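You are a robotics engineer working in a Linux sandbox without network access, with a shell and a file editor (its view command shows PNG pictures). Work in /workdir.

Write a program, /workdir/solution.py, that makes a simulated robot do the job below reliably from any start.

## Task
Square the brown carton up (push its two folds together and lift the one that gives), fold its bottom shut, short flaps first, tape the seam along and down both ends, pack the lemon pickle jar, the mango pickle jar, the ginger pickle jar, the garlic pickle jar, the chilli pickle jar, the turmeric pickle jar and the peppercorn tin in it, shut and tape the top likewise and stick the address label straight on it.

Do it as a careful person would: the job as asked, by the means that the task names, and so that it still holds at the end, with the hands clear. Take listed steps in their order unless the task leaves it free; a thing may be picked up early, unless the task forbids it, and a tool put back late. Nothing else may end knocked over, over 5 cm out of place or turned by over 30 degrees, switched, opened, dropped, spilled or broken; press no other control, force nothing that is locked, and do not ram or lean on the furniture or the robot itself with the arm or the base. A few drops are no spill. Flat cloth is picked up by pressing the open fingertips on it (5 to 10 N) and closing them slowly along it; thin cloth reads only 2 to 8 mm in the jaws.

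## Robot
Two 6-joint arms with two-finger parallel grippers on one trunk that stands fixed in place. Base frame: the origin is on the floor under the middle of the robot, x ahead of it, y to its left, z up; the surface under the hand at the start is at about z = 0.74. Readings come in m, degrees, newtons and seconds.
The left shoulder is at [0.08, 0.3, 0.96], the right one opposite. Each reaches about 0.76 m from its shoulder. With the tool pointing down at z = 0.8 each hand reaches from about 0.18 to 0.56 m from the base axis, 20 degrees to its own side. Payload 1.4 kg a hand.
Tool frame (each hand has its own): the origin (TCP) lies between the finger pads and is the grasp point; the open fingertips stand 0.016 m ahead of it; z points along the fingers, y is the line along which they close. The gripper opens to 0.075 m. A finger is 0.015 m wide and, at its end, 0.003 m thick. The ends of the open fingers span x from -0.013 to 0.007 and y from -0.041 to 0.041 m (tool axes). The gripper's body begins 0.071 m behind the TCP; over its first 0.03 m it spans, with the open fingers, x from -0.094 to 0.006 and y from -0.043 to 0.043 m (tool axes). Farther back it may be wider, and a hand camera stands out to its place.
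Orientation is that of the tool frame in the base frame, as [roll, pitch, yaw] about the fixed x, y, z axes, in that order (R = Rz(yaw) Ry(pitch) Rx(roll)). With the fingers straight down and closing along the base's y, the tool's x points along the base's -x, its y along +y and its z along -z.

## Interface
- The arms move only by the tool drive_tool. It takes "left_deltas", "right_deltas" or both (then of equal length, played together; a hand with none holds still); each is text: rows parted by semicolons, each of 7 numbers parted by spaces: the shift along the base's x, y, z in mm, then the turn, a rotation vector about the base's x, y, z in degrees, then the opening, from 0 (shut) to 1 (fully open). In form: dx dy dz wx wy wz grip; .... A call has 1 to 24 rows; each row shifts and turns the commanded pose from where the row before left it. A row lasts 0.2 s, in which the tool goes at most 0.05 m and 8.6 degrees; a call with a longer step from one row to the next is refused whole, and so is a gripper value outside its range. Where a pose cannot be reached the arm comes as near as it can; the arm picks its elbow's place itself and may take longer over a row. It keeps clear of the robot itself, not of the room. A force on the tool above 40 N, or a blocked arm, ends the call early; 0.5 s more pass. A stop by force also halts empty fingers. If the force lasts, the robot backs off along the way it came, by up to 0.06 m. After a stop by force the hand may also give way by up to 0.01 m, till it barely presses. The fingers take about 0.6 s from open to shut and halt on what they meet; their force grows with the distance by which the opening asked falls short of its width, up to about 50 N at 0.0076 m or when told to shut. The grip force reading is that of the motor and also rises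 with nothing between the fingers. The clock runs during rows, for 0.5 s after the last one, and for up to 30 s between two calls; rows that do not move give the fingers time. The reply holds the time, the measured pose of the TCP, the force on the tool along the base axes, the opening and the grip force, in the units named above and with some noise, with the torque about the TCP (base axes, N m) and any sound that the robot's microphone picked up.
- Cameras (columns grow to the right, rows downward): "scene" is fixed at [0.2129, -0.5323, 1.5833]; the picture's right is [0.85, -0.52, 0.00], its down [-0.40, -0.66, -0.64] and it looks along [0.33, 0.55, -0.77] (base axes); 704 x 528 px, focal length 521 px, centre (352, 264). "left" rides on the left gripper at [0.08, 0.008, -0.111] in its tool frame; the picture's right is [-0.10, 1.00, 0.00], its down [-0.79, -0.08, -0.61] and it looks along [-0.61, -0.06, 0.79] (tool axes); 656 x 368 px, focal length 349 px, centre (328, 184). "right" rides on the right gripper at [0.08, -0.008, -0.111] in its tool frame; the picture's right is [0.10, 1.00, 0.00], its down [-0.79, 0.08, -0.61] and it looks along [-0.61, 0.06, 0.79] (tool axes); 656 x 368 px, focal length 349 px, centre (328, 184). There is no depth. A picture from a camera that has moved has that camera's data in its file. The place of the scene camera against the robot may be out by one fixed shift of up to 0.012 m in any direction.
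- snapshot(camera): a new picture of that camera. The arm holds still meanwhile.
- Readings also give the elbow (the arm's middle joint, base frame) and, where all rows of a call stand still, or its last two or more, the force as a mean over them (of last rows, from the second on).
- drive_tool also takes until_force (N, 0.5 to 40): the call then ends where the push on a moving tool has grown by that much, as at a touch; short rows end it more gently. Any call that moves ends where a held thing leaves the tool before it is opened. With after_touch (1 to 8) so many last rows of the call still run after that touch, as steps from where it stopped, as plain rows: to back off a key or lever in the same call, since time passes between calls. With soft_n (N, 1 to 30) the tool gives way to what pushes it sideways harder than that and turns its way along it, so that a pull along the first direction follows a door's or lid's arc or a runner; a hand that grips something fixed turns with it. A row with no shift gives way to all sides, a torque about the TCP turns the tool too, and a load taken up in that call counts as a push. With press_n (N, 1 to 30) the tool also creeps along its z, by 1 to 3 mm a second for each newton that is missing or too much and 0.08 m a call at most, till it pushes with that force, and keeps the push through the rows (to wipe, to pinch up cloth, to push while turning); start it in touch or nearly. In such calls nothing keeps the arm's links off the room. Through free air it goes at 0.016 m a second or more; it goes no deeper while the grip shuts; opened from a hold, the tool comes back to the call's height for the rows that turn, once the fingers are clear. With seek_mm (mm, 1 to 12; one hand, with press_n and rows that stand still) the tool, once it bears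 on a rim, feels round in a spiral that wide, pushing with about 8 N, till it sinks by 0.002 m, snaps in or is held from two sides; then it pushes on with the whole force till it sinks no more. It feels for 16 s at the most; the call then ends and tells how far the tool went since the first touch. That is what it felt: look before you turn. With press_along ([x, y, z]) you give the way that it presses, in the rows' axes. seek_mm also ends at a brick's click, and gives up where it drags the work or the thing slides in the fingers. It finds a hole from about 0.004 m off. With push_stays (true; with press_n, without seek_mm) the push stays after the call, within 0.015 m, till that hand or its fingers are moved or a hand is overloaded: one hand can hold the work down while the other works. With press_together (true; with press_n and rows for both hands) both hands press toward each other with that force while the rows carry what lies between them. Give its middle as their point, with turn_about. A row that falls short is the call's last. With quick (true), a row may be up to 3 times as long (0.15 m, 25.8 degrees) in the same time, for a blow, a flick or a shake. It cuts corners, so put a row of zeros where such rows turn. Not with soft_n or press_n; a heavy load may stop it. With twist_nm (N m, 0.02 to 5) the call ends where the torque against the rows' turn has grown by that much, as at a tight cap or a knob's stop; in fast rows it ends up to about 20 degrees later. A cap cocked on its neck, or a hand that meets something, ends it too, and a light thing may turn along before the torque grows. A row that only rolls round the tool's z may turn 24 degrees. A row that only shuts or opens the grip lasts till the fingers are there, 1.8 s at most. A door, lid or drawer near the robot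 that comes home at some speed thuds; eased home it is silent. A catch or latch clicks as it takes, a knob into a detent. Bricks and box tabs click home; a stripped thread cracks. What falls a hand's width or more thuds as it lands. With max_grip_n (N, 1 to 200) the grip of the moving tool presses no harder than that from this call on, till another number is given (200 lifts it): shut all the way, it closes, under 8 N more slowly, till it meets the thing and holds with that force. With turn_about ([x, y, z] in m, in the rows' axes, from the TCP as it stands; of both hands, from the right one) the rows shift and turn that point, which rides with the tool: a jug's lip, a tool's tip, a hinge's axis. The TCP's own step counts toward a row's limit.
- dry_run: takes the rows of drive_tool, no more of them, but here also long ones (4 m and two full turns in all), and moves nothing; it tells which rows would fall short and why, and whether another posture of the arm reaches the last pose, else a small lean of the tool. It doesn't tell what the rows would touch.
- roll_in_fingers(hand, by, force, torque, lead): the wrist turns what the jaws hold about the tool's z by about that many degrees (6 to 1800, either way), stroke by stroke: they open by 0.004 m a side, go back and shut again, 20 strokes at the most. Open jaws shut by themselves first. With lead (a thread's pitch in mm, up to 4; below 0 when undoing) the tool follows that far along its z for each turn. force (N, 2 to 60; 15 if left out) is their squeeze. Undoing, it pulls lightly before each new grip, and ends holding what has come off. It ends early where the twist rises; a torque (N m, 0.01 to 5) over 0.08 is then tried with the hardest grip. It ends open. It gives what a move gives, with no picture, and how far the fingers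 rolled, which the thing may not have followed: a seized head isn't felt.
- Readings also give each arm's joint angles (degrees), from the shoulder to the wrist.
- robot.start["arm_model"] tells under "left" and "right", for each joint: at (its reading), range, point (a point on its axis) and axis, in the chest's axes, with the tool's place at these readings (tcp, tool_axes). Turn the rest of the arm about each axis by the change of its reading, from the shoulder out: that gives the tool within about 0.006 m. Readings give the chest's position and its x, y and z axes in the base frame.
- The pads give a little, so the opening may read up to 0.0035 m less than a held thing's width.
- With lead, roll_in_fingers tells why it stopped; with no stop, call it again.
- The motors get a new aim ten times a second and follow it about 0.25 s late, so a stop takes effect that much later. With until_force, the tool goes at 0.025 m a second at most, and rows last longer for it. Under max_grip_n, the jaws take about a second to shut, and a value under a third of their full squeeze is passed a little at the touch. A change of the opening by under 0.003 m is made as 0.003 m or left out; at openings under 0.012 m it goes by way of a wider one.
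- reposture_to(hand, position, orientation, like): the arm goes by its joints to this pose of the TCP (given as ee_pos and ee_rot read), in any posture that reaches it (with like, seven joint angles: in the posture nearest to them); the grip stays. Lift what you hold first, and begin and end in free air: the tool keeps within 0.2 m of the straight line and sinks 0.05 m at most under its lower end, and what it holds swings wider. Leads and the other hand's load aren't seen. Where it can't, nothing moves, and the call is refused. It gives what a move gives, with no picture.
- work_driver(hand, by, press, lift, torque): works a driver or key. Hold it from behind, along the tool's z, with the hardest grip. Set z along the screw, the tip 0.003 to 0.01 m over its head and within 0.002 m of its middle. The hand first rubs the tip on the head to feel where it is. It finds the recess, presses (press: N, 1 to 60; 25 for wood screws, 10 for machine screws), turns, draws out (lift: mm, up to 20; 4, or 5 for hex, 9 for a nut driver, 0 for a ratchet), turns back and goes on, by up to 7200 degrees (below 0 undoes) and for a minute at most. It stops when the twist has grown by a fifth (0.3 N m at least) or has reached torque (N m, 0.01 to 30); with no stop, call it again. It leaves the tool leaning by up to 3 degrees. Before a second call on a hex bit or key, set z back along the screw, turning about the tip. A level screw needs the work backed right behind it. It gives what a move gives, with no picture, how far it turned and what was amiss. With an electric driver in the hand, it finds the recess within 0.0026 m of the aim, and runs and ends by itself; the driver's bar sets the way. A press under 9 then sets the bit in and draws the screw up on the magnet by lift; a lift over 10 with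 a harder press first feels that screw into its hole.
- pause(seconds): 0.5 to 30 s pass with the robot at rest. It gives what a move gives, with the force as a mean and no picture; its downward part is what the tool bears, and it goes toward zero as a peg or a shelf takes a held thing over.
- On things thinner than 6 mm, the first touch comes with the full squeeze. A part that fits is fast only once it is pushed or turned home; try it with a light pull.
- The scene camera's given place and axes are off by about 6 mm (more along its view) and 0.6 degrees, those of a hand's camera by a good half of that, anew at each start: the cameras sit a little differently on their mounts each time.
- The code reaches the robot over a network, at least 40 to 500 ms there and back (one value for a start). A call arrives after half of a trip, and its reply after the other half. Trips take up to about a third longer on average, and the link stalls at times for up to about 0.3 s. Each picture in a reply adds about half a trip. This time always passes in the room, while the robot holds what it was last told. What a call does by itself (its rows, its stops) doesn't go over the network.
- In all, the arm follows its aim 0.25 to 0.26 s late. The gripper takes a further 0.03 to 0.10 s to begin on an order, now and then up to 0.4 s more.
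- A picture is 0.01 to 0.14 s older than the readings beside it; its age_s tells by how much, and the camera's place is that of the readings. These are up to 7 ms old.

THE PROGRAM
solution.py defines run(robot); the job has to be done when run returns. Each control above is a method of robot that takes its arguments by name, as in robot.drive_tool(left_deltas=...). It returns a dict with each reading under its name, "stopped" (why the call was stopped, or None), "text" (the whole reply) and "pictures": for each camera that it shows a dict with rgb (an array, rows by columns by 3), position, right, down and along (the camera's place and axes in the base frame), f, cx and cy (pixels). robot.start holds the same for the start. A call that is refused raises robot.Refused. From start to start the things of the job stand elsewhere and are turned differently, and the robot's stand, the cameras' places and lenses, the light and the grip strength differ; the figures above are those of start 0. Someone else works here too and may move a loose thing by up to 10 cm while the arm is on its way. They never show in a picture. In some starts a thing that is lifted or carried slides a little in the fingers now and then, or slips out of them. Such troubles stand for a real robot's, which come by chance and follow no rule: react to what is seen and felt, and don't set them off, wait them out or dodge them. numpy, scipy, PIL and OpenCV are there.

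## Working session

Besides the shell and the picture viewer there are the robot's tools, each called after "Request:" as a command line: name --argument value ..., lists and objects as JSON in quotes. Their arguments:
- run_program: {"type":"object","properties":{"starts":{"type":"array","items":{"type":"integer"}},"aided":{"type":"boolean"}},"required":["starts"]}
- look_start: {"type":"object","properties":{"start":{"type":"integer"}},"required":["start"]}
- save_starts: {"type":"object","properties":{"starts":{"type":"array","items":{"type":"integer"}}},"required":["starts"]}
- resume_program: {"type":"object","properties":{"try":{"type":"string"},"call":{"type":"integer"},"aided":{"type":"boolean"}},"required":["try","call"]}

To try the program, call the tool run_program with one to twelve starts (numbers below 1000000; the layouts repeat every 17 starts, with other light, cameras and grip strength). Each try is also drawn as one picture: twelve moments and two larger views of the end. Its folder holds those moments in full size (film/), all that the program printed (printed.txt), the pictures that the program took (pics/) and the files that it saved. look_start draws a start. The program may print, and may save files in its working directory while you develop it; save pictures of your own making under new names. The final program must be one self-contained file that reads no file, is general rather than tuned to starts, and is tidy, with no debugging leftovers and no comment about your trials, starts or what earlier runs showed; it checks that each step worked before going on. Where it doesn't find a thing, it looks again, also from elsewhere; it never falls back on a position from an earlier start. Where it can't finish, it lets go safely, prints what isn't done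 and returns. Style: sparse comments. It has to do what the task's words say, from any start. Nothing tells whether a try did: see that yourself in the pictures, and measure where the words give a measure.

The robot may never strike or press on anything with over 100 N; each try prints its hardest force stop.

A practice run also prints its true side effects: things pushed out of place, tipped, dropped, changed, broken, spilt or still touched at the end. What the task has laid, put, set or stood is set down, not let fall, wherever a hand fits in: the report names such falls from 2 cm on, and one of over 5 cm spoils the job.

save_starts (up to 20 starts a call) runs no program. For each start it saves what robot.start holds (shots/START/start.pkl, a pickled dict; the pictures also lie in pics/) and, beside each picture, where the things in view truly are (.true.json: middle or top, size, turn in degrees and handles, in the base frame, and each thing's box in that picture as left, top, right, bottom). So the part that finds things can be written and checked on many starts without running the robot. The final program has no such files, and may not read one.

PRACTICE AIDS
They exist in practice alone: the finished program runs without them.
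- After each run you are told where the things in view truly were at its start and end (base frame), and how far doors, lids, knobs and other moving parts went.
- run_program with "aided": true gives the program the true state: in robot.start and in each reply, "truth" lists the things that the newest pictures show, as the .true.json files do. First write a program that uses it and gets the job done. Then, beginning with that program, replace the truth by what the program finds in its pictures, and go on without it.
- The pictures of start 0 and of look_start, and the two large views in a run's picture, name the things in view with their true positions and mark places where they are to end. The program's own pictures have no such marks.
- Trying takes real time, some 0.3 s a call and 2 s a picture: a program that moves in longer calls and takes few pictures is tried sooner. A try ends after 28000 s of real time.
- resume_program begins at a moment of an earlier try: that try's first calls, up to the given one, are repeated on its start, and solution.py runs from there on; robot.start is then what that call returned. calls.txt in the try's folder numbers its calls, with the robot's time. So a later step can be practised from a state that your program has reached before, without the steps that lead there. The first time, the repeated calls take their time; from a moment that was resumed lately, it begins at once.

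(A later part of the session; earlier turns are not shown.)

View /workdir/tmp/m.png

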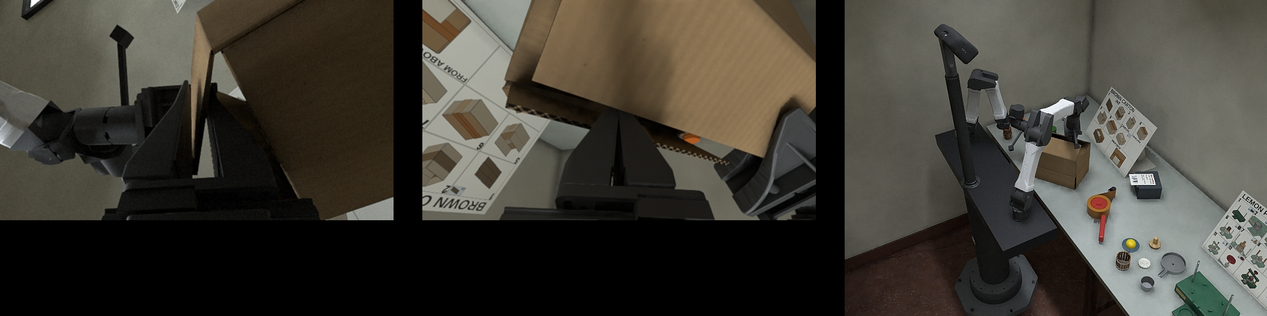

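```bash
cd /workdir/dev; wc -l *.py; cat job.py
```

```text
    93 box.py
   132 devtools.py
   266 eyes.py
    41 gun.py
    35 jars.py
   676 job.py
   214 kin.py
     7 layouts.py
   155 motion.py
   140 shape.py
   197 sight.py
    25 viz.py
  1981 total
from eyes import *


class Goods(Eyes):
    """Moving the jars and the tin."""

    def way_to(self, hand, name, lean, top=None, avoid=()):
        others = [other for key, other in self.jars.items() if key != name] + list(avoid)
        return jar_grip(hand, self.jars[name] if top is None else top, lean, -0.005 if name == TIN and not lean else 0.003, others, self.furniture())

    def take(self, hand, name, lean):
        """Lifts one of the goods and returns the tool's height over its foot, or None if it has to be tried anew."""
        top, path = self.jars[name], self.way_to(hand, name, lean)[1]
        self.travel({hand: path[0]}, grip={hand: 1}, rest=1)
        view = self.look(hand)
        seen = lid_near(view, name, top)
        self.report('lid', name, seen, top, lean)
        if name not in self.note_lids(view) and seen is None and name not in self.note_lids(self.look('scene')):
            self.find_jar(name)
            self.travel({hand: path[0]}, grip={hand: 1})
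        shift = (self.jars[name] if seen is None else seen) - top
        if np.linalg.norm(shift) > 0.018 or self.way_to(hand, name, lean)[0] < 0.3:
            return None
        bias = shift + self.settle(hand, path[1].shifted(shift), 1)
        self.go({hand: path[2].shifted(bias)}, speed=0.08)
        self.jaws(hand, 0, 30)
        height = self.pose[hand].p[2] - TABLE
        self.undo = lambda: self.put(hand, name, path, top, height)
        try:
            self.go({hand: [loaded(hand, path[2].shifted(bias + up * Z), 2 * Z) for up in (0.01, 0.09)]}, speed=0.07, rest=1)
        except Trouble:
            if self.width[hand] > 0.035:
                raise
        if self.width[hand] < 0.035:
            self.undo = None
            self.jaws(hand, 1)
            return None
        del self.jars[name]
        self.held[hand] = moved(Pose(r=path[2].r.T), np.array([[0, 0, -0.015, 0.027], [0, 0, 0.025 - height, 0.03]]))
        return height

    def put(self, hand, name, path, top, height):
        low = Pose(top * vec(1, 1, 0) + (TABLE + height) * Z, path[2].r)
        self.travel({hand: low.shifted(0.1 * Z)})
        bias = self.settle(hand, low.shifted(0.02 * Z), 1, 0.15)
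        self.go({hand: low.shifted(bias - 0.003 * Z)}, speed=0.05, rest=1)
        self.jaws(hand, 1)
        self.jars[name], self.undo, self.held = top, None, {}
        self.go({hand: [path[1], path[0]]}, speed=0.15)

    def free_places(self, hand, name, avoid):
        """Where a hand may set one of the goods down, the handiest for the left hand first."""
        spots = plane(0.315, 0.63, -0.1, 0.445, TOPS[name], 0.02).reshape(-1, 3)
        others = np.array([top for key, top in self.jars.items() if key != name] + list(avoid) + [self.jars[name]])
        room = np.linalg.norm((spots[:, None] - others)[..., :2], axis=2).min(1)
        blocks = self.furniture() + (self.reserved if hand == L else [])
        clear = clearance(spots[:, None] * vec(1, 1, 0) + (TABLE + 0.01) * Z, np.zeros(1), blocks) > 0.04
        reach = np.linalg.norm((spots - foot(L))[:, :2], axis=1)
        cost = 3 * np.maximum(reach - 0.46, 0) + np.maximum(0.085 - room, 0) + 0.2 * np.abs(spots[:, 1] - 0.4) - 0.2 * reach
        good = clear & (room > 0.066) & (reach < 0.62)
        return spots[good][np.argsort(cost[good])]

    def relocate(self, name, then=None, avoid=(), hands=(L, R)):
        """Moves one of the goods to a free place, where it can `then` be taken at that lean; False if there is no way."""
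        for hand, lean in itertools.product(hands, LEANS):
            if self.way_to(hand, name, lean)[0] > 0.45:
                for top in self.free_places(hand, name, avoid)[:60]:
                    merit, path = self.way_to(hand, name, lean, top)
                    if merit > 0.55 and (then is None or self.way_to(L, name, then, top)[0] > 0.6):
                        self.travel({OTHER[hand]: WATCH[OTHER[hand]]})
                        height = self.take(hand, name, lean)
                        if height:
                            self.put(hand, name, path, top, height)
                        return True
        return False

    def make_way(self, name):
        """Moves the neighbour that most hinders the left hand on its way to one of the goods."""
        top = self.jars[name]
        lane = [top + d * unit((foot(L) - top) * vec(1, 1, 0)) for d in (0.03, 0.07, 0.11, 0.15)]
        for other in sorted(set(self.jars) - {name}, key=lambda other: np.linalg.norm(self.jars[other] - lane[1])):
            if self.given_way[name, other] < 2 and self.relocate(other, avoid=lane, hands=[L]):
                self.given_way[name, other] += 1
                return
        raise Trouble('there is no room to take the %s' % name)

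    def tidy(self, *zones):
        """Moves the goods out of these blocks, and from where the carton is to be worked on."""
        self.reserved = [beyond(0.11 * Y, -Y), (level(*PACKING[:2], TABLE, PACKING[2]), vec(0.13, 0.1, 1)), *zones]
        for _ in range(20):
            names = [name for name, top in self.jars.items() if clearance(top[None], np.zeros(1), self.reserved) < 0.033]
            if not names:
                return
            names.sort(key=lambda name: -np.linalg.norm(self.jars[name] - foot(L)))
            if not any(self.relocate(name, hands=[hand]) for hand in (L, R) for name in names):
                self.make_way(names[-1])
        raise Trouble('the goods stay in the way')

    def fetch(self, name, lean):
        if name not in self.jars:
            self.find_jar(name)
        for _ in range(10):
            if self.way_to(L, name, lean)[0] > 0.45:
                height = self.take(L, name, lean)
                if height:
                    return height
            elif not self.relocate(name, lean):
                self.make_way(name)
        raise Trouble('the %s cannot be taken' % name)

    def stow(self, name, x, y, lean, camera):
        """Lowers one of the goods into the carton well clear of the flaps, and only then moves it up to the wall."""
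        height, box = self.fetch(name, lean), self.carton.frame
        low = max(FLOOR, 0.814 - height - 0.0003 * lean)

        def over(along, across, z):
            return Pose((box @ vec(along * x, across * y, 0)) * vec(1, 1, 0) + (z + height) * Z, down(bearing(box.r @ -camera), lean))

        self.travel({L: over(0.8, 0.65, 0.94)})
        self.go({L: over(0.8, 0.65, 0.85)}, speed=0.12)
        bias = self.settle(L, over(0.85, 0.82, 0.832))
        self.go({L: [over(0.85, 0.82, low + 0.012).shifted(bias), over(1, 1, low + 0.008).shifted(bias)]}, speed=0.06)
        self.go({L: over(1, 1, low - 0.002).shifted(bias)}, speed=0.04, rest=1)
        self.report('stow', name, self.pose[L].p[2] - height, x, y)
        if self.width[L] < 0.035 or self.pose[L].p[2] - height > FLOOR + 0.022:
            self.go({L: [over(0.85, 0.82, 0.832), over(0.8, 0.65, 0.85), over(0.8, 0.65, 0.94)]}, speed=0.12)
            raise Trouble('the %s does not reach the floor of the carton' % name)
        self.jaws(L, (self.width[L] + 0.011) / 0.075)
        self.undo, self.held = None, {}
        self.packed.append(name)
        self.go({L: [over(0.95, 0.95, 0.79).shifted(bias), over(0.8, 0.65, 0.83), over(0.8, 0.65, 0.89)]}, speed=0.12)


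class Folding(Goods):
    """Squaring, turning and folding the carton."""

    def pinch(self, hand):
        self.jaws(hand, 0)
        self.report('flap', self.width[hand])
        if self.width[hand] < 0.0015:
            raise Trouble('the flap is not in the jaws')

    def square(self):
        """The flat carton only gives to a push that meets the free fold right at its crease, 9 mm over the table."""
        pad = vec(-0.003, -0.0375, 0.016)

        def hands(angle, force=0.0, off=0.0, lift=0.0, weight=0.0):
            """The left fingertips stop one fold; a pad of the right hand takes the other fold round its arc."""
            base, a = self.carton.frame, math.radians(angle)
            turn, late, aside = base.r @ rot(Z, -90), np.clip((angle - 80) / 20, 0, 1), np.clip((base @ (HALF_L * X))[0] - 0.35, -0.035, 0)
            stop = base @ vec(HALF_L + 0.014, aside, lift + level_of[L])
            fold = base @ vec(0.014 - HALF_L - off - 2 * HALF_W * math.cos(a), aside, 2 * HALF_W * math.sin(a) + lift + level_of[R])
            left = eased(L, tip_pose(stop, turn @ rot(X, -35 - 0.08 * min(angle, 80)) @ down()))
            right = eased(R, tip_pose(fold, turn @ rot(Y, -25 * late) @ rot(X, 25 - 22 * late) @ down(), pad), 8, pad)
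            push = force * unit(stop - fold)
            return {L: loaded(L, left, -0.8 * push * vec(1, 1, 0) - 3 * Z * (force > 0)), R: loaded(R, right, push - weight * Z)}

        def arc(start, end, force, sides=(L, R), rest=1, **more):
            poses = [hands(angle, force, **more) for angle in np.linspace(start, end, 2 + int(abs(end - start) / 5))[1:]]
            self.go({h: [pose[h] for pose in poses] for h in sides}, speed=0.08, rest=rest)
            self.report('arc', end, np.linalg.norm(self.tip(L) - self.pose[R] @ pad), self.tip(L)[2], (self.pose[R] @ pad)[2])
            return np.linalg.norm(self.tip(L) - self.pose[R] @ pad)

        def buckle(height):
            self.go(hands(0, off=0.032, lift=0.014))
            self.go(hands(0, off=0.032, lift=-0.008), speed=0.022, rest=1)
            level_of[L], crease = self.tip(L)[2] - TABLE, min(TABLE + 0.005, (self.pose[R] @ pad)[2]) + height
            level_of[R] = crease - TABLE - 0.001
            for _ in range(5):
                self.go(hands(0, off=0.026), speed=0.05)
                self.go(hands(0, 2), speed=0.04, rest=1)
                miss = crease - (self.pose[R] @ pad)[2]
                self.report('miss', miss, crease)
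                if abs(miss) < 0.0016:
                    break
                level_of[R] += 0.7 * miss
            level_of[R] -= 0.002
            if arc(0, 0, 8) > 0.365 and min(arc(0, 8, 18), arc(8, 14, 24), arc(14, 25, 18)) > 0.345:
                if 0.328 < arc(25, 45, 12) < 0.358:
                    return True
            self.go({h: self.pose[h] for h in (L, R)}, speed=0.08)
            self.go({R: [self.pose[R].shifted(-0.01 * self.carton.frame.r[:, 0] - (self.pose[R] @ pad - TABLE - 0.025) * Z), hands(0, off=0.032, lift=0.025)[R]]}, speed=0.08)
            return False

        def drag(way):
            """Slides the flat carton away from the tape gun under the right pad."""
            steps = ((0, 0, 0.03, 0), (0, 0, 0.012, 5), (4, way, 0.012, 6), (0, way, 0.04, 0))
            self.travel({R: hands(0, off=-0.17, lift=0.05)[R]}, grip={R: 1})
            self.go({R: [hands(0, force, -0.17 - gone, lift, weight)[R] for force, gone, lift, weight in steps]}, speed=0.04)
            self.carton = self.carton.moved(self.carton.place + way * heading(self.carton.place[2]))

        heights = [0.0085, 0.007, 0.01, 0.0085]
        for _ in range(8):
            frame, angle, level_of = self.carton.frame, self.carton.angles[0], {L: 0.0, R: 0.0}
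            self.tidy((frame, vec(0.225, 0.13, 1)), (frame @ Pose((0.2, -0.035, 0)), vec(0.05, 0.04, 1)))
            balls = hand_balls(hands(angle, off=0.032)[R], 0.075)
            room = clearance(balls[:, :3], balls[:, 3], [gun_block(self.gun)])
            if room < 0.008 and angle < 12:
                drag(0.02 - room)
                continue
            before = self.carton
            self.travel(hands(angle, off=0.032, lift=0.1), grip={L: 0, R: 1}, rest=1)
            if not self.fit_carton([self.look(name) for name in (L, R, 'scene')], [before]):
                self.watch(before.folded(40))
            elif self.carton.near(before.place, 0.015, 5) and angle >= 12:
                self.go(hands(angle, off=0.032))
                arc(angle, angle, 8)
                break
            elif self.carton.near(before.place, 0.015, 5) and heights and buckle(heights.pop(0)):
                angle = 45
                break
        else:
            raise Trouble('the flat carton does not give')
        for end, force in ((60, 8), (80, 5)):
            if end > angle:
                arc(angle, end, force)
                angle = end
        arc(angle, 102, 3, [R], weight=12)
        self.go({L: [self.aim[L].shifted(self.carton.frame.r @ v) for v in (vec(0.03, 0, 0.12), vec(0.12, 0.03, 0.22))]})
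        arc(102, 134, 0, [R], 15, weight=12)
        arc(134, 100, 0, [R], lift=0.008)
        self.go({R: self.aim[R].shifted(self.carton.frame.r @ vec(-0.1, 0, 0.04))})
        self.carton = self.carton.folded(85)
        self.watch(self.carton, self.carton.folded(45))
        if not 72 < self.carton.angles[0] < 108:
            raise Trouble('the carton does not stay square')

    def stand_up(self):
        """The left hand takes the upper near flap and stands the tube on its far end."""
        if self.carton.stance == LYING:
            goal, angle = Carton(BOTTOM_UP, BOTTOM_WORK), math.radians(self.carton.angles[0])
            tube = self.carton.frame @ level(-2 * HALF_W * math.cos(angle), 0, HALF_W * (2 * math.sin(angle) - 1), -90)
            path = max((tipping(tube, goal.frame.shifted(vec(0.02, 0.003, 0)), skew) for skew in (48, 40, 56, 64, 72)), key=lambda path: min(ease_of(L, path), 1))
            self.travel({L: path[0]}, grip={L: 0.9})
            self.go({L: path[1]}, speed=0.1, rest=1)
            self.go({L: path[2]}, grip={L: 0}, speed=0.03)
            self.pinch(L)
            self.guesses.append(goal)
            self.go({L: path[3:-2]}, speed=0.12, turn=25, rest=1)
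            self.go({L: path[-2:]}, speed=0.08, turn=25, rest=1)
            self.jaws(L, 0.4)
            self.go({L: [path[-1].shifted(-0.06 * path[-1].r[:, 2]), path[-1].shifted(0.05 * Z - 0.08 * path[-1].r[:, 2])]}, speed=0.12)
            self.carton = goal
            self.watch()
        if self.carton.stance != BOTTOM_UP:
            raise Trouble('the carton has not come to stand')
        self.shift(BOTTOM_WORK)

    def shift(self, place):
        """The left hand slides the open carton by its near short flap, till it stands well enough."""
        hold, aim = tip_pose(vec(HALF_L - 0.002, 0, FLAP - 0.04), tool_axes(-Z, Y)), np.array(place, float)
        for k in range(4):
            if self.carton.near(np.array(place), 0.011 + 0.003 * k, 4 + k):
                return
            box, goal = self.carton.frame, self.carton.moved(place)
            edge = flap_frame(box, X, self.carton.angles[0]) @ vec(0, FLAP, 0)
            self.travel({L: Pose(edge + 0.036 * Z, (box @ hold).r)}, grip={L: 0.8})
            self.go({L: [Pose(edge - 0.005 * Z, (box @ hold).r), (box @ hold).shifted(0.006 * Z)]}, speed=0.1)
            self.pinch(L)
            self.guesses.append(goal)
< truncated lines 275-390 >
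...r pad of each hand pinches the long walls at one upper corner and lifts it till the carton stands on its other end."""
        box, goal = self.carton.frame, self.carton.moved(TURNING).frame
        axes, pads = {L: (112, 60, 270), R: (-84, 60, 90)}, {L: vec(-0.003, 0.0375, 0.016), R: vec(-0.003, -0.0375, 0.016)}
        bias = {h: 0.008 * Z for h in axes}

        def hands(t, x, z, off=0.0, push=12.0):
            at, poses = box.toward(goal, t), {}
            for h, (toward, lean, spin) in axes.items():
                point = at @ vec(x, -SIDE[h] * (HALF_W + off), z)
                pose = eased(h, tip_pose(point, hand_axes(bearing(at.r[:, 0]) + toward, lean, spin), pads[h]), 8, pads[h])
                poses[h] = loaded(h, pose, SIDE[h] * push * at.r[:, 1], point).shifted(bias[h])
            return poses

        self.travel(hands(0, 0.072, -0.034, 0.03, 0), grip={L: 1, R: 1})
        for h in axes:
            miss = box @ vec(0.072, 0, -0.034) - self.pose[h] @ pads[h]
            bias[h] = bias[h] + 0.7 * box.r @ (box.r.T @ miss * vec(1, 0, 1))
        self.go(hands(0, 0.072, -0.034, push=0), speed=0.08)
        self.go(hands(0, 0.072, -0.034), speed=0.08)
        self.guesses.append(Carton(ON_END, TURNING))
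        for step in ((0.2, 0.07, -0.005), (0.6, 0.04, 0.035), (1, 0, 0.072), (1, -0.015, 0.04), (1, -0.022, 0.005)):
            self.go(hands(*step), speed=0.08)
        self.go(hands(1, -0.022, 0.008, 0.03, 0), speed=0.08)
        rim = sum(self.pose[h] @ pads[h] for h in axes) / 2 + (WALL - 0.034) * goal.r[:, 0]
        self.carton = Carton(ON_END, (*rim[:2], TURNING[2]))
        self.go({h: self.aim[h].shifted(-0.03 * self.aim[h].r[:, 2]) for h in axes})
        self.watch(self.carton)

    def set_upright(self):
        """The right hand takes the near long flap of the carton that stands on its end, and turns the opening up."""
        rim, goal = self.carton.frame, Carton(UPRIGHT, TURNING)

        def hold(skew, along):
            return tip_pose(vec(along, HALF_W - 0.002, FLAP - 0.022), tool_axes(rot(Y, -skew) @ -Z, -X))

        def turned(t, lift):
            r = rot(Z, self.carton.place[2] * (1 - t) + 108 * t) @ rot(Y, 90 * (1 - t))
            middle = (rim @ (-Z * WALL / 2)) * (1 - t) + vec(0.45, -0.03, 0) * t
            return Pose((middle - r @ Z * WALL / 2) * vec(1, 1, 0) + Z * (TABLE + HALF_L * math.cos(t * math.pi / 2) + lift), r) @ Pose(WALL * Z)

        grip = hold(35, -0.035)
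        self.travel({R: (rim @ grip).shifted(0.05 * rim.r[:, 2] + 0.012 * Z)}, grip={R: 0.9})
        self.go({R: (rim @ grip).shifted(0.008 * Z)}, speed=0.08)
        self.pinch(R)
        self.guesses += [goal, goal.moved((0.45, -0.03, 108))]
        self.go({R: [turned(t, 0.014) @ grip for t in np.linspace(0, 1, 7)] + [turned(1, 0.003) @ grip]}, speed=0.1, turn=25)
        self.jaws(R, 0.3)
        self.go({R: turned(1, 0.006) @ hold(0, -0.02)})
        self.jaws(R, 0)
        self.go({R: goal.frame.shifted(0.004 * Z) @ hold(0, -0.02)}, speed=0.08, turn=25, rest=1)
        self.jaws(R, 0.5)
        self.go({R: self.aim[R].shifted(0.05 * Z)})
        self.carton = goal
        self.watch()

    def turn_over(self):
        if self.carton.stance == BOTTOM_UP:
            self.stand_on_end()
        if self.carton.stance == ON_END:
            self.set_upright()
        if self.carton.stance != UPRIGHT:
            raise Trouble('the carton has not turned over')

    def pack(self):
        self.tidy()
        self.shift(PACKING)
        for name, slot in zip(GOODS, SLOTS):
            if name not in self.packed:
                before = self.carton
                self.stow(name, *slot)
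                self.watch()
                if self.carton.near(before.place, 0.012, 5):
                    self.carton = before


def tipping(tube, goal, skew):
    """The left tool's poses that come up to the lying tube (x along its axis) and stand it on its far end."""
    hinge = vec(-WALL / 2, 0.03, HALF_W - 0.002)
    flat = Pose(hinge - 0.058 * X, tool_axes(heading(-skew), heading(90 - skew)))
    bent, grip = flat.turned(rot(Y, 22), hinge), flat.turned(rot(Y, 22))
    path = [tube @ grip.shifted(vec(-0.05, -0.05, 0.005)), tube @ grip]
    for t in np.linspace(0, 1, 10):
        a = math.radians(90 * t)
        height = TABLE + (FLAP + WALL / 2) * math.sin(a) + HALF_W * math.cos(a) + (0.012 if t else 0)
        yaw = bearing(tube.r[:, 0]) * (1 - t) + (bearing(goal.r[:, 0]) - 90) * t
        carton = Pose(tube.toward(goal, t).p * vec(1, 1, 0) + height * Z, rot(Z, yaw) @ rot(Y, 90 * t))
        path.append(carton @ bent)
    return path + [carton.shifted(-0.014 * Z) @ pose for pose in (bent, flat)]


def ease_of(hand, poses, blocks=()):
    """How well a hand gets through these poses: 1 or more is with room to spare, 0 just not."""
    balls = np.vstack([hand_balls(pose, 0.04) for pose in poses])
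    return min(min(ik(hand, pose)[1] for pose in poses) / 8, clearance(balls[:, :3], balls[:, 3], [TRUNK, *blocks]) / 0.02)


class Job(Folding):
    """Taping and labelling, and getting out of trouble."""

    undo = gun_home = None

    def take_gun(self, grip):
        for _ in range(3):
            before = self.gun
            self.travel({R: (before @ grip).shifted(0.075 * Z)}, grip={R: 1}, rest=1)
            self.find_gun([self.look(R), self.look('scene')], before)
            if np.linalg.norm(self.gun.p - before.p) < 0.02 and angle_between(self.gun.r, before.r) < 10:
                bias = self.settle(R, (self.gun @ grip).shifted(0.04 * Z), 1) * vec(1, 1, 0)
                self.go({R: (self.gun @ grip).shifted(bias)}, speed=0.1, rest=2)
                self.jaws(R, 0)
                self.report('handle', self.width[R])
                if not 0.017 < self.width[R] < 0.027:
                    raise Trouble('the handle of the tape gun is not in the jaws')
                return
        raise Trouble('the tape gun does not stay in its place')

    def lay_gun(self, gun, grip):
        self.undo = None
        self.go({R: (gun @ grip).shifted(0.03 * Z)}, speed=0.12)
        self.go({R: (gun @ grip).shifted(0.005 * Z)}, speed=0.05, rest=2)
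        self.jaws(R, 0.7)
        self.gun, self.held = gun, {}
        self.go({R: (gun @ grip).shifted(0.08 * Z)})

    def move_gun(self, goal):
        for _ in range(3):
            self.take_gun(TURN_GRIP)
            self.gun_home = self.gun_home or self.gun
            self.go({R: (self.gun @ TURN_GRIP).shifted(0.03 * Z)}, speed=0.12)
            self.lay_gun(goal, TURN_GRIP)
            self.find_gun([self.look(R), self.look('scene')], goal)
            if np.linalg.norm(self.gun.p - goal.p) < 0.025 and angle_between(self.gun.r, goal.r) < 12:
                return
        raise Trouble('the tape gun does not come to lie right')

    def ready_gun(self):
        """Turns the gun on the table till the wrist can take it the way it is held for taping."""
        if ik(R, self.gun @ TAPE_GRIP)[1] < 6:
            home = (self.gun_home or self.gun).p
            point = home + vec(0.03, np.clip(-0.47 - home[1], -0.08, -0.04), 0)
            self.move_gun(level(*point, bearing(point - foot(R)) + 80))

    def return_gun(self):
        self.move_gun(self.gun_home)

    def hold_seam(self):
        """The left hand's open fingertips press both long flaps down near their near end."""
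        hold = tip_pose(self.carton.frame @ vec(0.075, 0, 0.002), down(self.carton.place[2] + 180, 30))
        self.travel({L: hold.shifted(0.08 * Z)}, grip={L: 1})
        hold = hold.shifted((self.aim[L].p - self.pose[L].p) * vec(1, 1, 0))
        self.go({L: [hold.shifted(0.035 * Z), loaded(L, hold.shifted(0.015 * Z), -8 * Z), loaded(L, hold, -18 * Z)]}, speed=0.05, rest=2)
        self.go({L: self.aim[L]}, grip={L: 0.6}, rest=2)
        self.report('hold', self.tip(L))
        if self.tip(L)[2] > self.carton.frame.p[2] + 0.018:
            raise Trouble('the long flaps do not go down')

    def roll_tape(self):
        """Rolls up the far end wall, along the seam and down the near one, finding each edge by how the roller gives."""
        box, seam, bias = self.carton.frame, self.carton.place[2], np.zeros(3)

        def roll(x, z, tilt, push=(0, 0, 0), free=(0, 0.4, 0), speed=0.05):
            self.go({R: gun_command(gun_at(box @ (vec(x, 0, z) + bias), seam, tilt), box.r @ vec(*push))}, speed=speed, turn=25)
            at = box.inv() @ (self.pose[R] @ HOLD.inv() @ ROLLER)
            bias[:] = np.clip(bias + free * (vec(x, 0, z) - at), -0.02, 0.02)
            self.report('roll', x, z, at)
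            return at

        at = roll(-0.17, -0.04, 3, speed=0.1)
        for x in np.arange(-0.16, -0.08, 0.01):
            last, at = at, roll(x, -0.05, 3, free=(0, 0.4, 0.4))
            if x - at[0] > 0.012 and at[0] - last[0] < 0.004:
                break
        wall = roll(at[0], -0.035, 3, (5, 0, 0), (0, 0.4, 0.3))[0]
        for z in np.arange(-0.015, 0.04, 0.008):
            at = roll(wall, z, 3, (4 if z < 0 else 3, 0, 0), (0, 0.4, 0.3))
            if at[0] > wall + 0.016:
                break
        else:
            at = roll(wall + 0.03, 0.03, 3)
        bias[2] = 0
        top = roll(max(at[0], wall + 0.028), 0.01, 0, (0, 0, -4))[2] - 0.004
        roll(-0.05, top, -10, (0, 0, -5))
        self.report('view')
        side = tip_pose(box @ vec(0.07, -0.058, 0.004), hand_axes(seam + 137, 72, 5))
        self.go({L: self.pose[L].shifted(0.03 * Z)}, speed=0.15)
        self.go({L: side.shifted(0.03 * Z)}, grip={L: 0})
        self.go({L: loaded(L, side, -18 * Z)}, speed=0.08)
        for x, tilt in ((-0.01, -22), (0.03, -34), (0.065, -44), (0.09, -52)):
            at = roll(x, top, tilt, (0, 0, -5))
        top = at[2]
        for x in max(at[0], 0.085) + np.arange(0.008, 0.085, 0.008):
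            at = roll(x, top, -55, (2, 0, -5))
            if at[2] < top - 0.008:
                break
        for k in range(5):
            at = roll(at[0] + 0.004 * k + 0.002, top - 0.028, -57, (0, 0, -1))
            if at[2] < top - 0.02:
                break
        wall = roll(at[0] - 0.012, top - 0.026, -58, (-5, 0, 0))[0]
        roll(wall, top - 0.026, -58, (-6, 0, 0))
        roll(wall, top - 0.068, -58, (-6, 0, -2))
        roll(wall, top - 0.068, -34, (-5, 0, 0))
        roll(wall + 0.028, top - 0.063, -35)
        self.go({L: self.pose[L].shifted(vec(0, 0.08, 0.05))})
        roll(wall + 0.028, 0.06, -25, speed=0.1)
        roll(0, 0.08, -25, speed=0.15)

    def tape(self):
        self.ready_gun()
        self.take_gun(TAPE_GRIP)
        rest, self.gun, self.held[R] = self.gun, None, moved(HOLD.inv(), GUN_BALLS)
        above = (rest @ TAPE_GRIP).shifted(0.16 * Z)

        def put_back():
            self.travel({R: above})
            self.lay_gun(rest, TAPE_GRIP)

        self.undo = put_back
        self.go({R: above}, speed=0.1)
        self.travel({R: gun_command(gun_at(self.carton.frame @ vec(-0.18, 0, -0.01), self.carton.place[2], 3))}, rest=1)
        self.report('gun up')
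        self.hold_seam()
        self.heard = ''
        self.roll_tape()
        self.carton = self.carton.folded(90, 90, 90, 90)
        self.guesses.append(self.carton)
        put_back()
        self.watch()
        if 'snap' not in self.heard or min(self.carton.angles[2:]) < 75:
            raise Trouble('the tape does not hold the seam')

    def stick_label(self):
        def axes(toward, dip):
            return hand_axes(toward, 90 - dip, -90)

        box, seam = self.carton.frame, self.carton.place[2]
        self.travel({R: viewing(R, self.label.p + vec(-0.22, -0.04, 0.26), self.label.p, -X)}, grip={R: 0}, rest=1)
        self.find_label([self.look(R), self.look('scene')])
        way = self.label.r[:, 0]
        grip = tip_pose(self.label @ (-0.039 * X), axes(bearing(way), 28))
        self.travel({R: grip.shifted(-0.05 * way + 0.02 * Z)}, grip={R: 0.5})
        grip = grip.shifted(self.settle(R, grip.shifted(-0.04 * way)))
        self.go({R: grip}, speed=0.05, rest=1)
        self.jaws(R, 0)
        self.go({R: grip.shifted(-0.13 * way + 0.045 * Z)}, speed=0.05)
        self.go({R: self.aim[R].shifted(0.06 * Z)})
        self.report('label up')
        self.held[R] = np.array([[0, y, z, 0.04] for y in (-0.01, 0.01) for z in (0.04, 0.09)])

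        def over(x, z):
            return tip_pose(box @ vec(x, 0.034, z), axes(seam + 180, 20))

        self.travel({R: over(0.05, 0.09)})
        bias = self.settle(R, over(0.038, 0.075))
        self.go({R: [over(x, z).shifted(bias) for x, z in ((0.038, 0.055), (0.046, 0.04), (0.052, 0.025), (0.056, 0.008))]}, speed=0.04)
        self.go({R: over(0.056, 0.014).shifted(bias)}, grip={R: 0.2}, speed=0.03, rest=3)
        self.held = {}
        self.go({R: [over(0.125, 0.014).shifted(bias), over(0.125, 0.08)]}, speed=0.05)
        self.report('label down')

    def smooth_label(self):
        box, seam = self.carton.frame, self.carton.place[2]
        for y in (0.034, 0.012, 0.056):
            stroke = [eased(R, tip_pose(box @ vec(x, y, 0.001), down(seam - 90, 30))) for x in (-0.045, 0, 0.048)]
            self.travel({R: stroke[0].shifted(0.03 * Z)}, grip={R: 0})
            self.go({R: [stroke[0]] + [loaded(R, pose, -6 * Z) for pose in stroke] + [stroke[-1].shifted(0.03 * Z)]}, speed=0.06)
        self.watch()

    def recover(self):
        """Sets down what is held, lets go and draws both hands clear."""
        held = [h for h in (L, R) if self.undo and self.width[h] > 0.015 and not self.grip[h]]
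        for h in (L, R):
            self.go({h: self.pose[h]}, grip={} if h in held else {h: max(0.4, min(1, self.width[h] / 0.075 + 0.15))})
        self.go({h: self.aim[h].shifted(max(0.0, min(0.08, 1.05 - self.aim[h].p[2])) * Z - 0.03 * self.aim[h].r[:, 2]) for h in (L, R)}, speed=0.1)
        for h in (L, R):
            self.place(h, self.aim[h])
        if held:
            self.undo()
        self.undo, self.held = None, {}
        if self.guesses:
            self.watch()

    def attempt(self, step):
        for _ in range(3):
            try:
                step(self)
                return True
            except (Trouble, self.robot.Refused) as trouble:
                print('Trouble:', trouble)
            try:
                self.recover()
            except (Trouble, self.robot.Refused) as trouble:
                print('Trouble:', trouble)
        return False


STEPS = [('look the table over', Job.survey), ('square the carton up', Job.square), ('stand it bottom up', Job.stand_up),
         ('lay the tape gun ready', Job.ready_gun), ('fold the short bottom flaps', Job.fold_short), ('fold the long bottom flaps', Job.fold_long),
         ('tape the bottom', Job.tape), ('turn the carton over', Job.turn_over), ('pack the goods', Job.pack), ('fold the top', Job.fold_top),
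         ('tape the top', Job.tape), ('put the tape gun back', Job.return_gun), ('stick the label on', Job.stick_label),
         ('smooth the label down', Job.smooth_label)]
```

```bash
cd /workdir/dev; sed -n 270,392p job.py
```

```text
    def on_flap(self, hand, flap, angle, reach=0.066, off=0.004, force=0.0, tip=TIP):
        """The command that sets a fingertip on a flap, given as its wall's normal, a place along it and the tool's axes."""
        out, along, axes = flap
        frame = flap_frame(self.carton.frame, out, angle)
        pose = eased(hand, tip_pose(frame @ vec(along, reach, off), axes, tip), 12, tip)
        return loaded(hand, pose, -force * unit(frame.r[:, 2] + 0.5 * Z * abs(out[1])))

    def start_short(self, out):
        """Starts a short flap by the right wrist; pushed from upright, it would shear the open tube."""
        def holding(angle, back=0.0, force=0.0):
            pinch = tip_pose((0.053 + back) * Y - 0.005 * out, tool_axes(-0.64 * out - Y, out))
            return loaded(R, eased(R, flap_frame(self.carton.frame, out, angle) @ pinch, 6), -force * Z)

        start = self.carton.angle_of(out)
        self.travel({R: holding(start, 0.055)}, grip={R: 0.7})
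        self.go({R: holding(start)}, speed=0.1, rest=1)
        self.pinch(R)
        self.go({R: [holding(angle, force=3) for angle in np.linspace(start, 52, 5)]}, turn=25, rest=3)
        self.go({R: holding(30)}, turn=25)
        self.go({R: holding(28)}, grip={R: 0.3}, rest=1)
        self.go({R: holding(28, 0.055)}, speed=0.12)
        self.carton = self.carton.with_flap(out, 25)
        self.report('pressed')

    def fold_short(self):
        """Bends both short flaps far into the empty carton, so that they stay about level."""
        def at(h, angle, reach, off=0.005):
            axes = down(self.carton.place[2] + 90 + 90 * SIDE[h], np.interp(angle, (60, 110, 163), (30, 26, 13)))
            return self.on_flap(h, (X * SIDE[h], 0, axes), angle, reach, off, np.clip(0.05 * angle - 1, 0, 6))

        for out in ENDS:
            if self.carton.angle_of(out) < 18:
                self.start_short(out)
        self.watch(self.carton)
        start = min(*self.carton.angles[:2], 60) - 5
        steps = [step for step in ((40, 0.066), (65, 0.066), (90, 0.06), (110, 0.06), (135, 0.054), (163, 0.05)) if step[0] > start]
        self.travel({h: at(h, start, 0.1, 0.025) for h in (L, R)}, grip={L: 0, R: 0})
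        self.go({h: [at(h, start, 0.066, 0.016)] + [at(h, *step) for step in steps] for h in (L, R)}, speed=0.1, rest=4)
        self.go({h: [at(h, *step) for step in steps[-2:-6:-1]] + [at(h, 50, 0.11)] for h in (L, R)}, speed=0.15)
        self.carton = self.carton.folded(90, 90, *self.carton.angles[2:])
        self.watch(self.carton)
        if min(self.carton.angles[:2]) < 65:
            raise Trouble('a short flap stands up again')

    def pinching(self, out, angle, back=0.0, force=0.0):
        """The left tool's command that holds a long flap by its near end, with the carton pressed down against the crease's stiffness."""
        box, along = self.carton.frame, -out[1] * X
        pinch = tip_pose((0.083 + back) * along + 0.042 * Y, tool_axes(-0.42 * Y - 0.91 * along, along))
        return loaded(L, eased(L, flap_frame(box, out, angle) @ pinch, 6), -force * Z, box @ vec(0.06, 0, 0))

    def roll_in(self, out):
        """Turns a long flap inward by the wrist; a push from the side would only shove the carton away."""
        start = self.carton.angle_of(out)
        self.travel({L: self.pinching(out, start, 0.06)}, grip={L: 0.7})
        self.go({L: self.pinching(out, start)}, speed=0.1, rest=1)
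        self.pinch(L)
        self.go({L: [self.pinching(out, angle, force=6 - angle / 60) for angle in np.linspace(start, 72, 7)]}, turn=25, rest=1)
        self.carton = self.carton.with_flap(out, 70)

    def crease(self, out):
        """The right fingertips take a long flap over from the left hand and press it flat, so that it comes only half way up again."""
        flap = out, 0.02 * out[1], down(self.carton.place[2] - 78, 20)
        self.travel({R: self.on_flap(R, flap, 70, 0.062, 0.06)}, grip={R: 0})
        self.go({R: [self.on_flap(R, flap, 70, 0.062, 0.02), self.on_flap(R, flap, 72, 0.062, force=6)]}, speed=0.08)
        self.go({L: self.pinching(out, 71)}, grip={L: 0.15})
        self.go({L: self.pinching(out, 71, 0.055)}, speed=0.1)
        self.go({R: [self.on_flap(R, flap, 80, 0.06, force=8), self.on_flap(R, flap, 92, 0.058, force=10)]}, speed=0.06, rest=4)
        self.go({R: [self.on_flap(R, flap, 58, 0.062, force=1), self.on_flap(R, flap, 40, off=0.01), self.on_flap(R, flap, 40, 0.08, 0.06)]}, speed=0.1)
        self.carton = self.carton.with_flap(out, 48)

    def check_folds(self):
        self.watch(self.carton)
        if min(self.carton.angles[2:]) < 32 or min(self.carton.angles[:2]) < 25:
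            raise Trouble('the flaps do not stay folded')

    def fold_long(self):
        for out in (-Y, Y):
            if self.carton.angle_of(out) < 38:
                self.roll_in(out)
                self.crease(out)
        self.check_folds()

    def fold_top(self):
        """The goods keep the short flaps from being creased, so the right jaws hold both down till a long flap lies on them."""
        self.shift(TOP_WORK)
        seam, pad = self.carton.place[2], vec(-0.003, -0.0385, 0.016)
        near, far = (X, -0.012, down(seam + 180, 62)), (-X, -0.04, down(seam - 90, 12))
        first, second = np.minimum(self.carton.angles[:2], 5)
        self.travel({L: self.on_flap(L, near, first, 0.06, 0.03), R: self.on_flap(R, far, second, 0.11, 0.03, tip=pad)}, grip={L: 0, R: 1})
        self.go({L: self.on_flap(L, near, first, 0.06, 0.01), R: self.on_flap(R, far, second, 0.062, 0.02, tip=pad)}, speed=0.1)
        bias = np.zeros(3)
        for a, b in ((20, 12), (45, 30), (75, 50), (101, 70), (101, 78), (101, 80)):
            self.go({L: self.on_flap(L, near, a, 0.06 - 0.0001 * a, force=4), R: self.on_flap(R, far, b, 0.069, force=4, tip=pad).shifted(bias)}, speed=0.08)
            bias += 0.6 * (self.on_flap(R, far, b, 0.069, tip=pad).p - self.pose[R].p) * vec(1, 1, 0)
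        self.go({R: [self.on_flap(R, far, 93, 0.069, force=4, tip=pad).shifted(0.7 * bias),
                     self.on_flap(R, far, 100, 0.069, force=10, tip=pad).shifted(0.5 * bias)]}, speed=0.08, rest=1)
        self.go({L: [self.on_flap(L, near, 80, 0.05, 0.01), self.on_flap(L, near, 60, 0.04, 0.04)]}, speed=0.1)
        self.report('pressed')
        self.carton = self.carton.folded(90, 90, *self.carton.angles[2:])
        self.guesses.append(self.carton)
        self.roll_in(-Y)
        self.go({R: self.pose[R].shifted(0.08 * Z - 0.02 * self.pose[R].r[:, 2])}, speed=0.12)
        self.crease(-Y)
        self.fold_long()

    def stand_on_end(self):
        """A finger pad of each hand pinches the long walls at one upper corner and lifts it till the carton stands on its other end."""
        box, goal = self.carton.frame, self.carton.moved(TURNING).frame
        axes, pads = {L: (112, 60, 270), R: (-84, 60, 90)}, {L: vec(-0.003, 0.0375, 0.016), R: vec(-0.003, -0.0375, 0.016)}
        bias = {h: 0.008 * Z for h in axes}

        def hands(t, x, z, off=0.0, push=12.0):
            at, poses = box.toward(goal, t), {}
            for h, (toward, lean, spin) in axes.items():
                point = at @ vec(x, -SIDE[h] * (HALF_W + off), z)
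                pose = eased(h, tip_pose(point, hand_axes(bearing(at.r[:, 0]) + toward, lean, spin), pads[h]), 8, pads[h])
                poses[h] = loaded(h, pose, SIDE[h] * push * at.r[:, 1], point).shifted(bias[h])
            return poses

        self.travel(hands(0, 0.072, -0.034, 0.03, 0), grip={L: 1, R: 1})
        for h in axes:
            miss = box @ vec(0.072, 0, -0.034) - self.pose[h] @ pads[h]
            bias[h] = bias[h] + 0.7 * box.r @ (box.r.T @ miss * vec(1, 0, 1))
```

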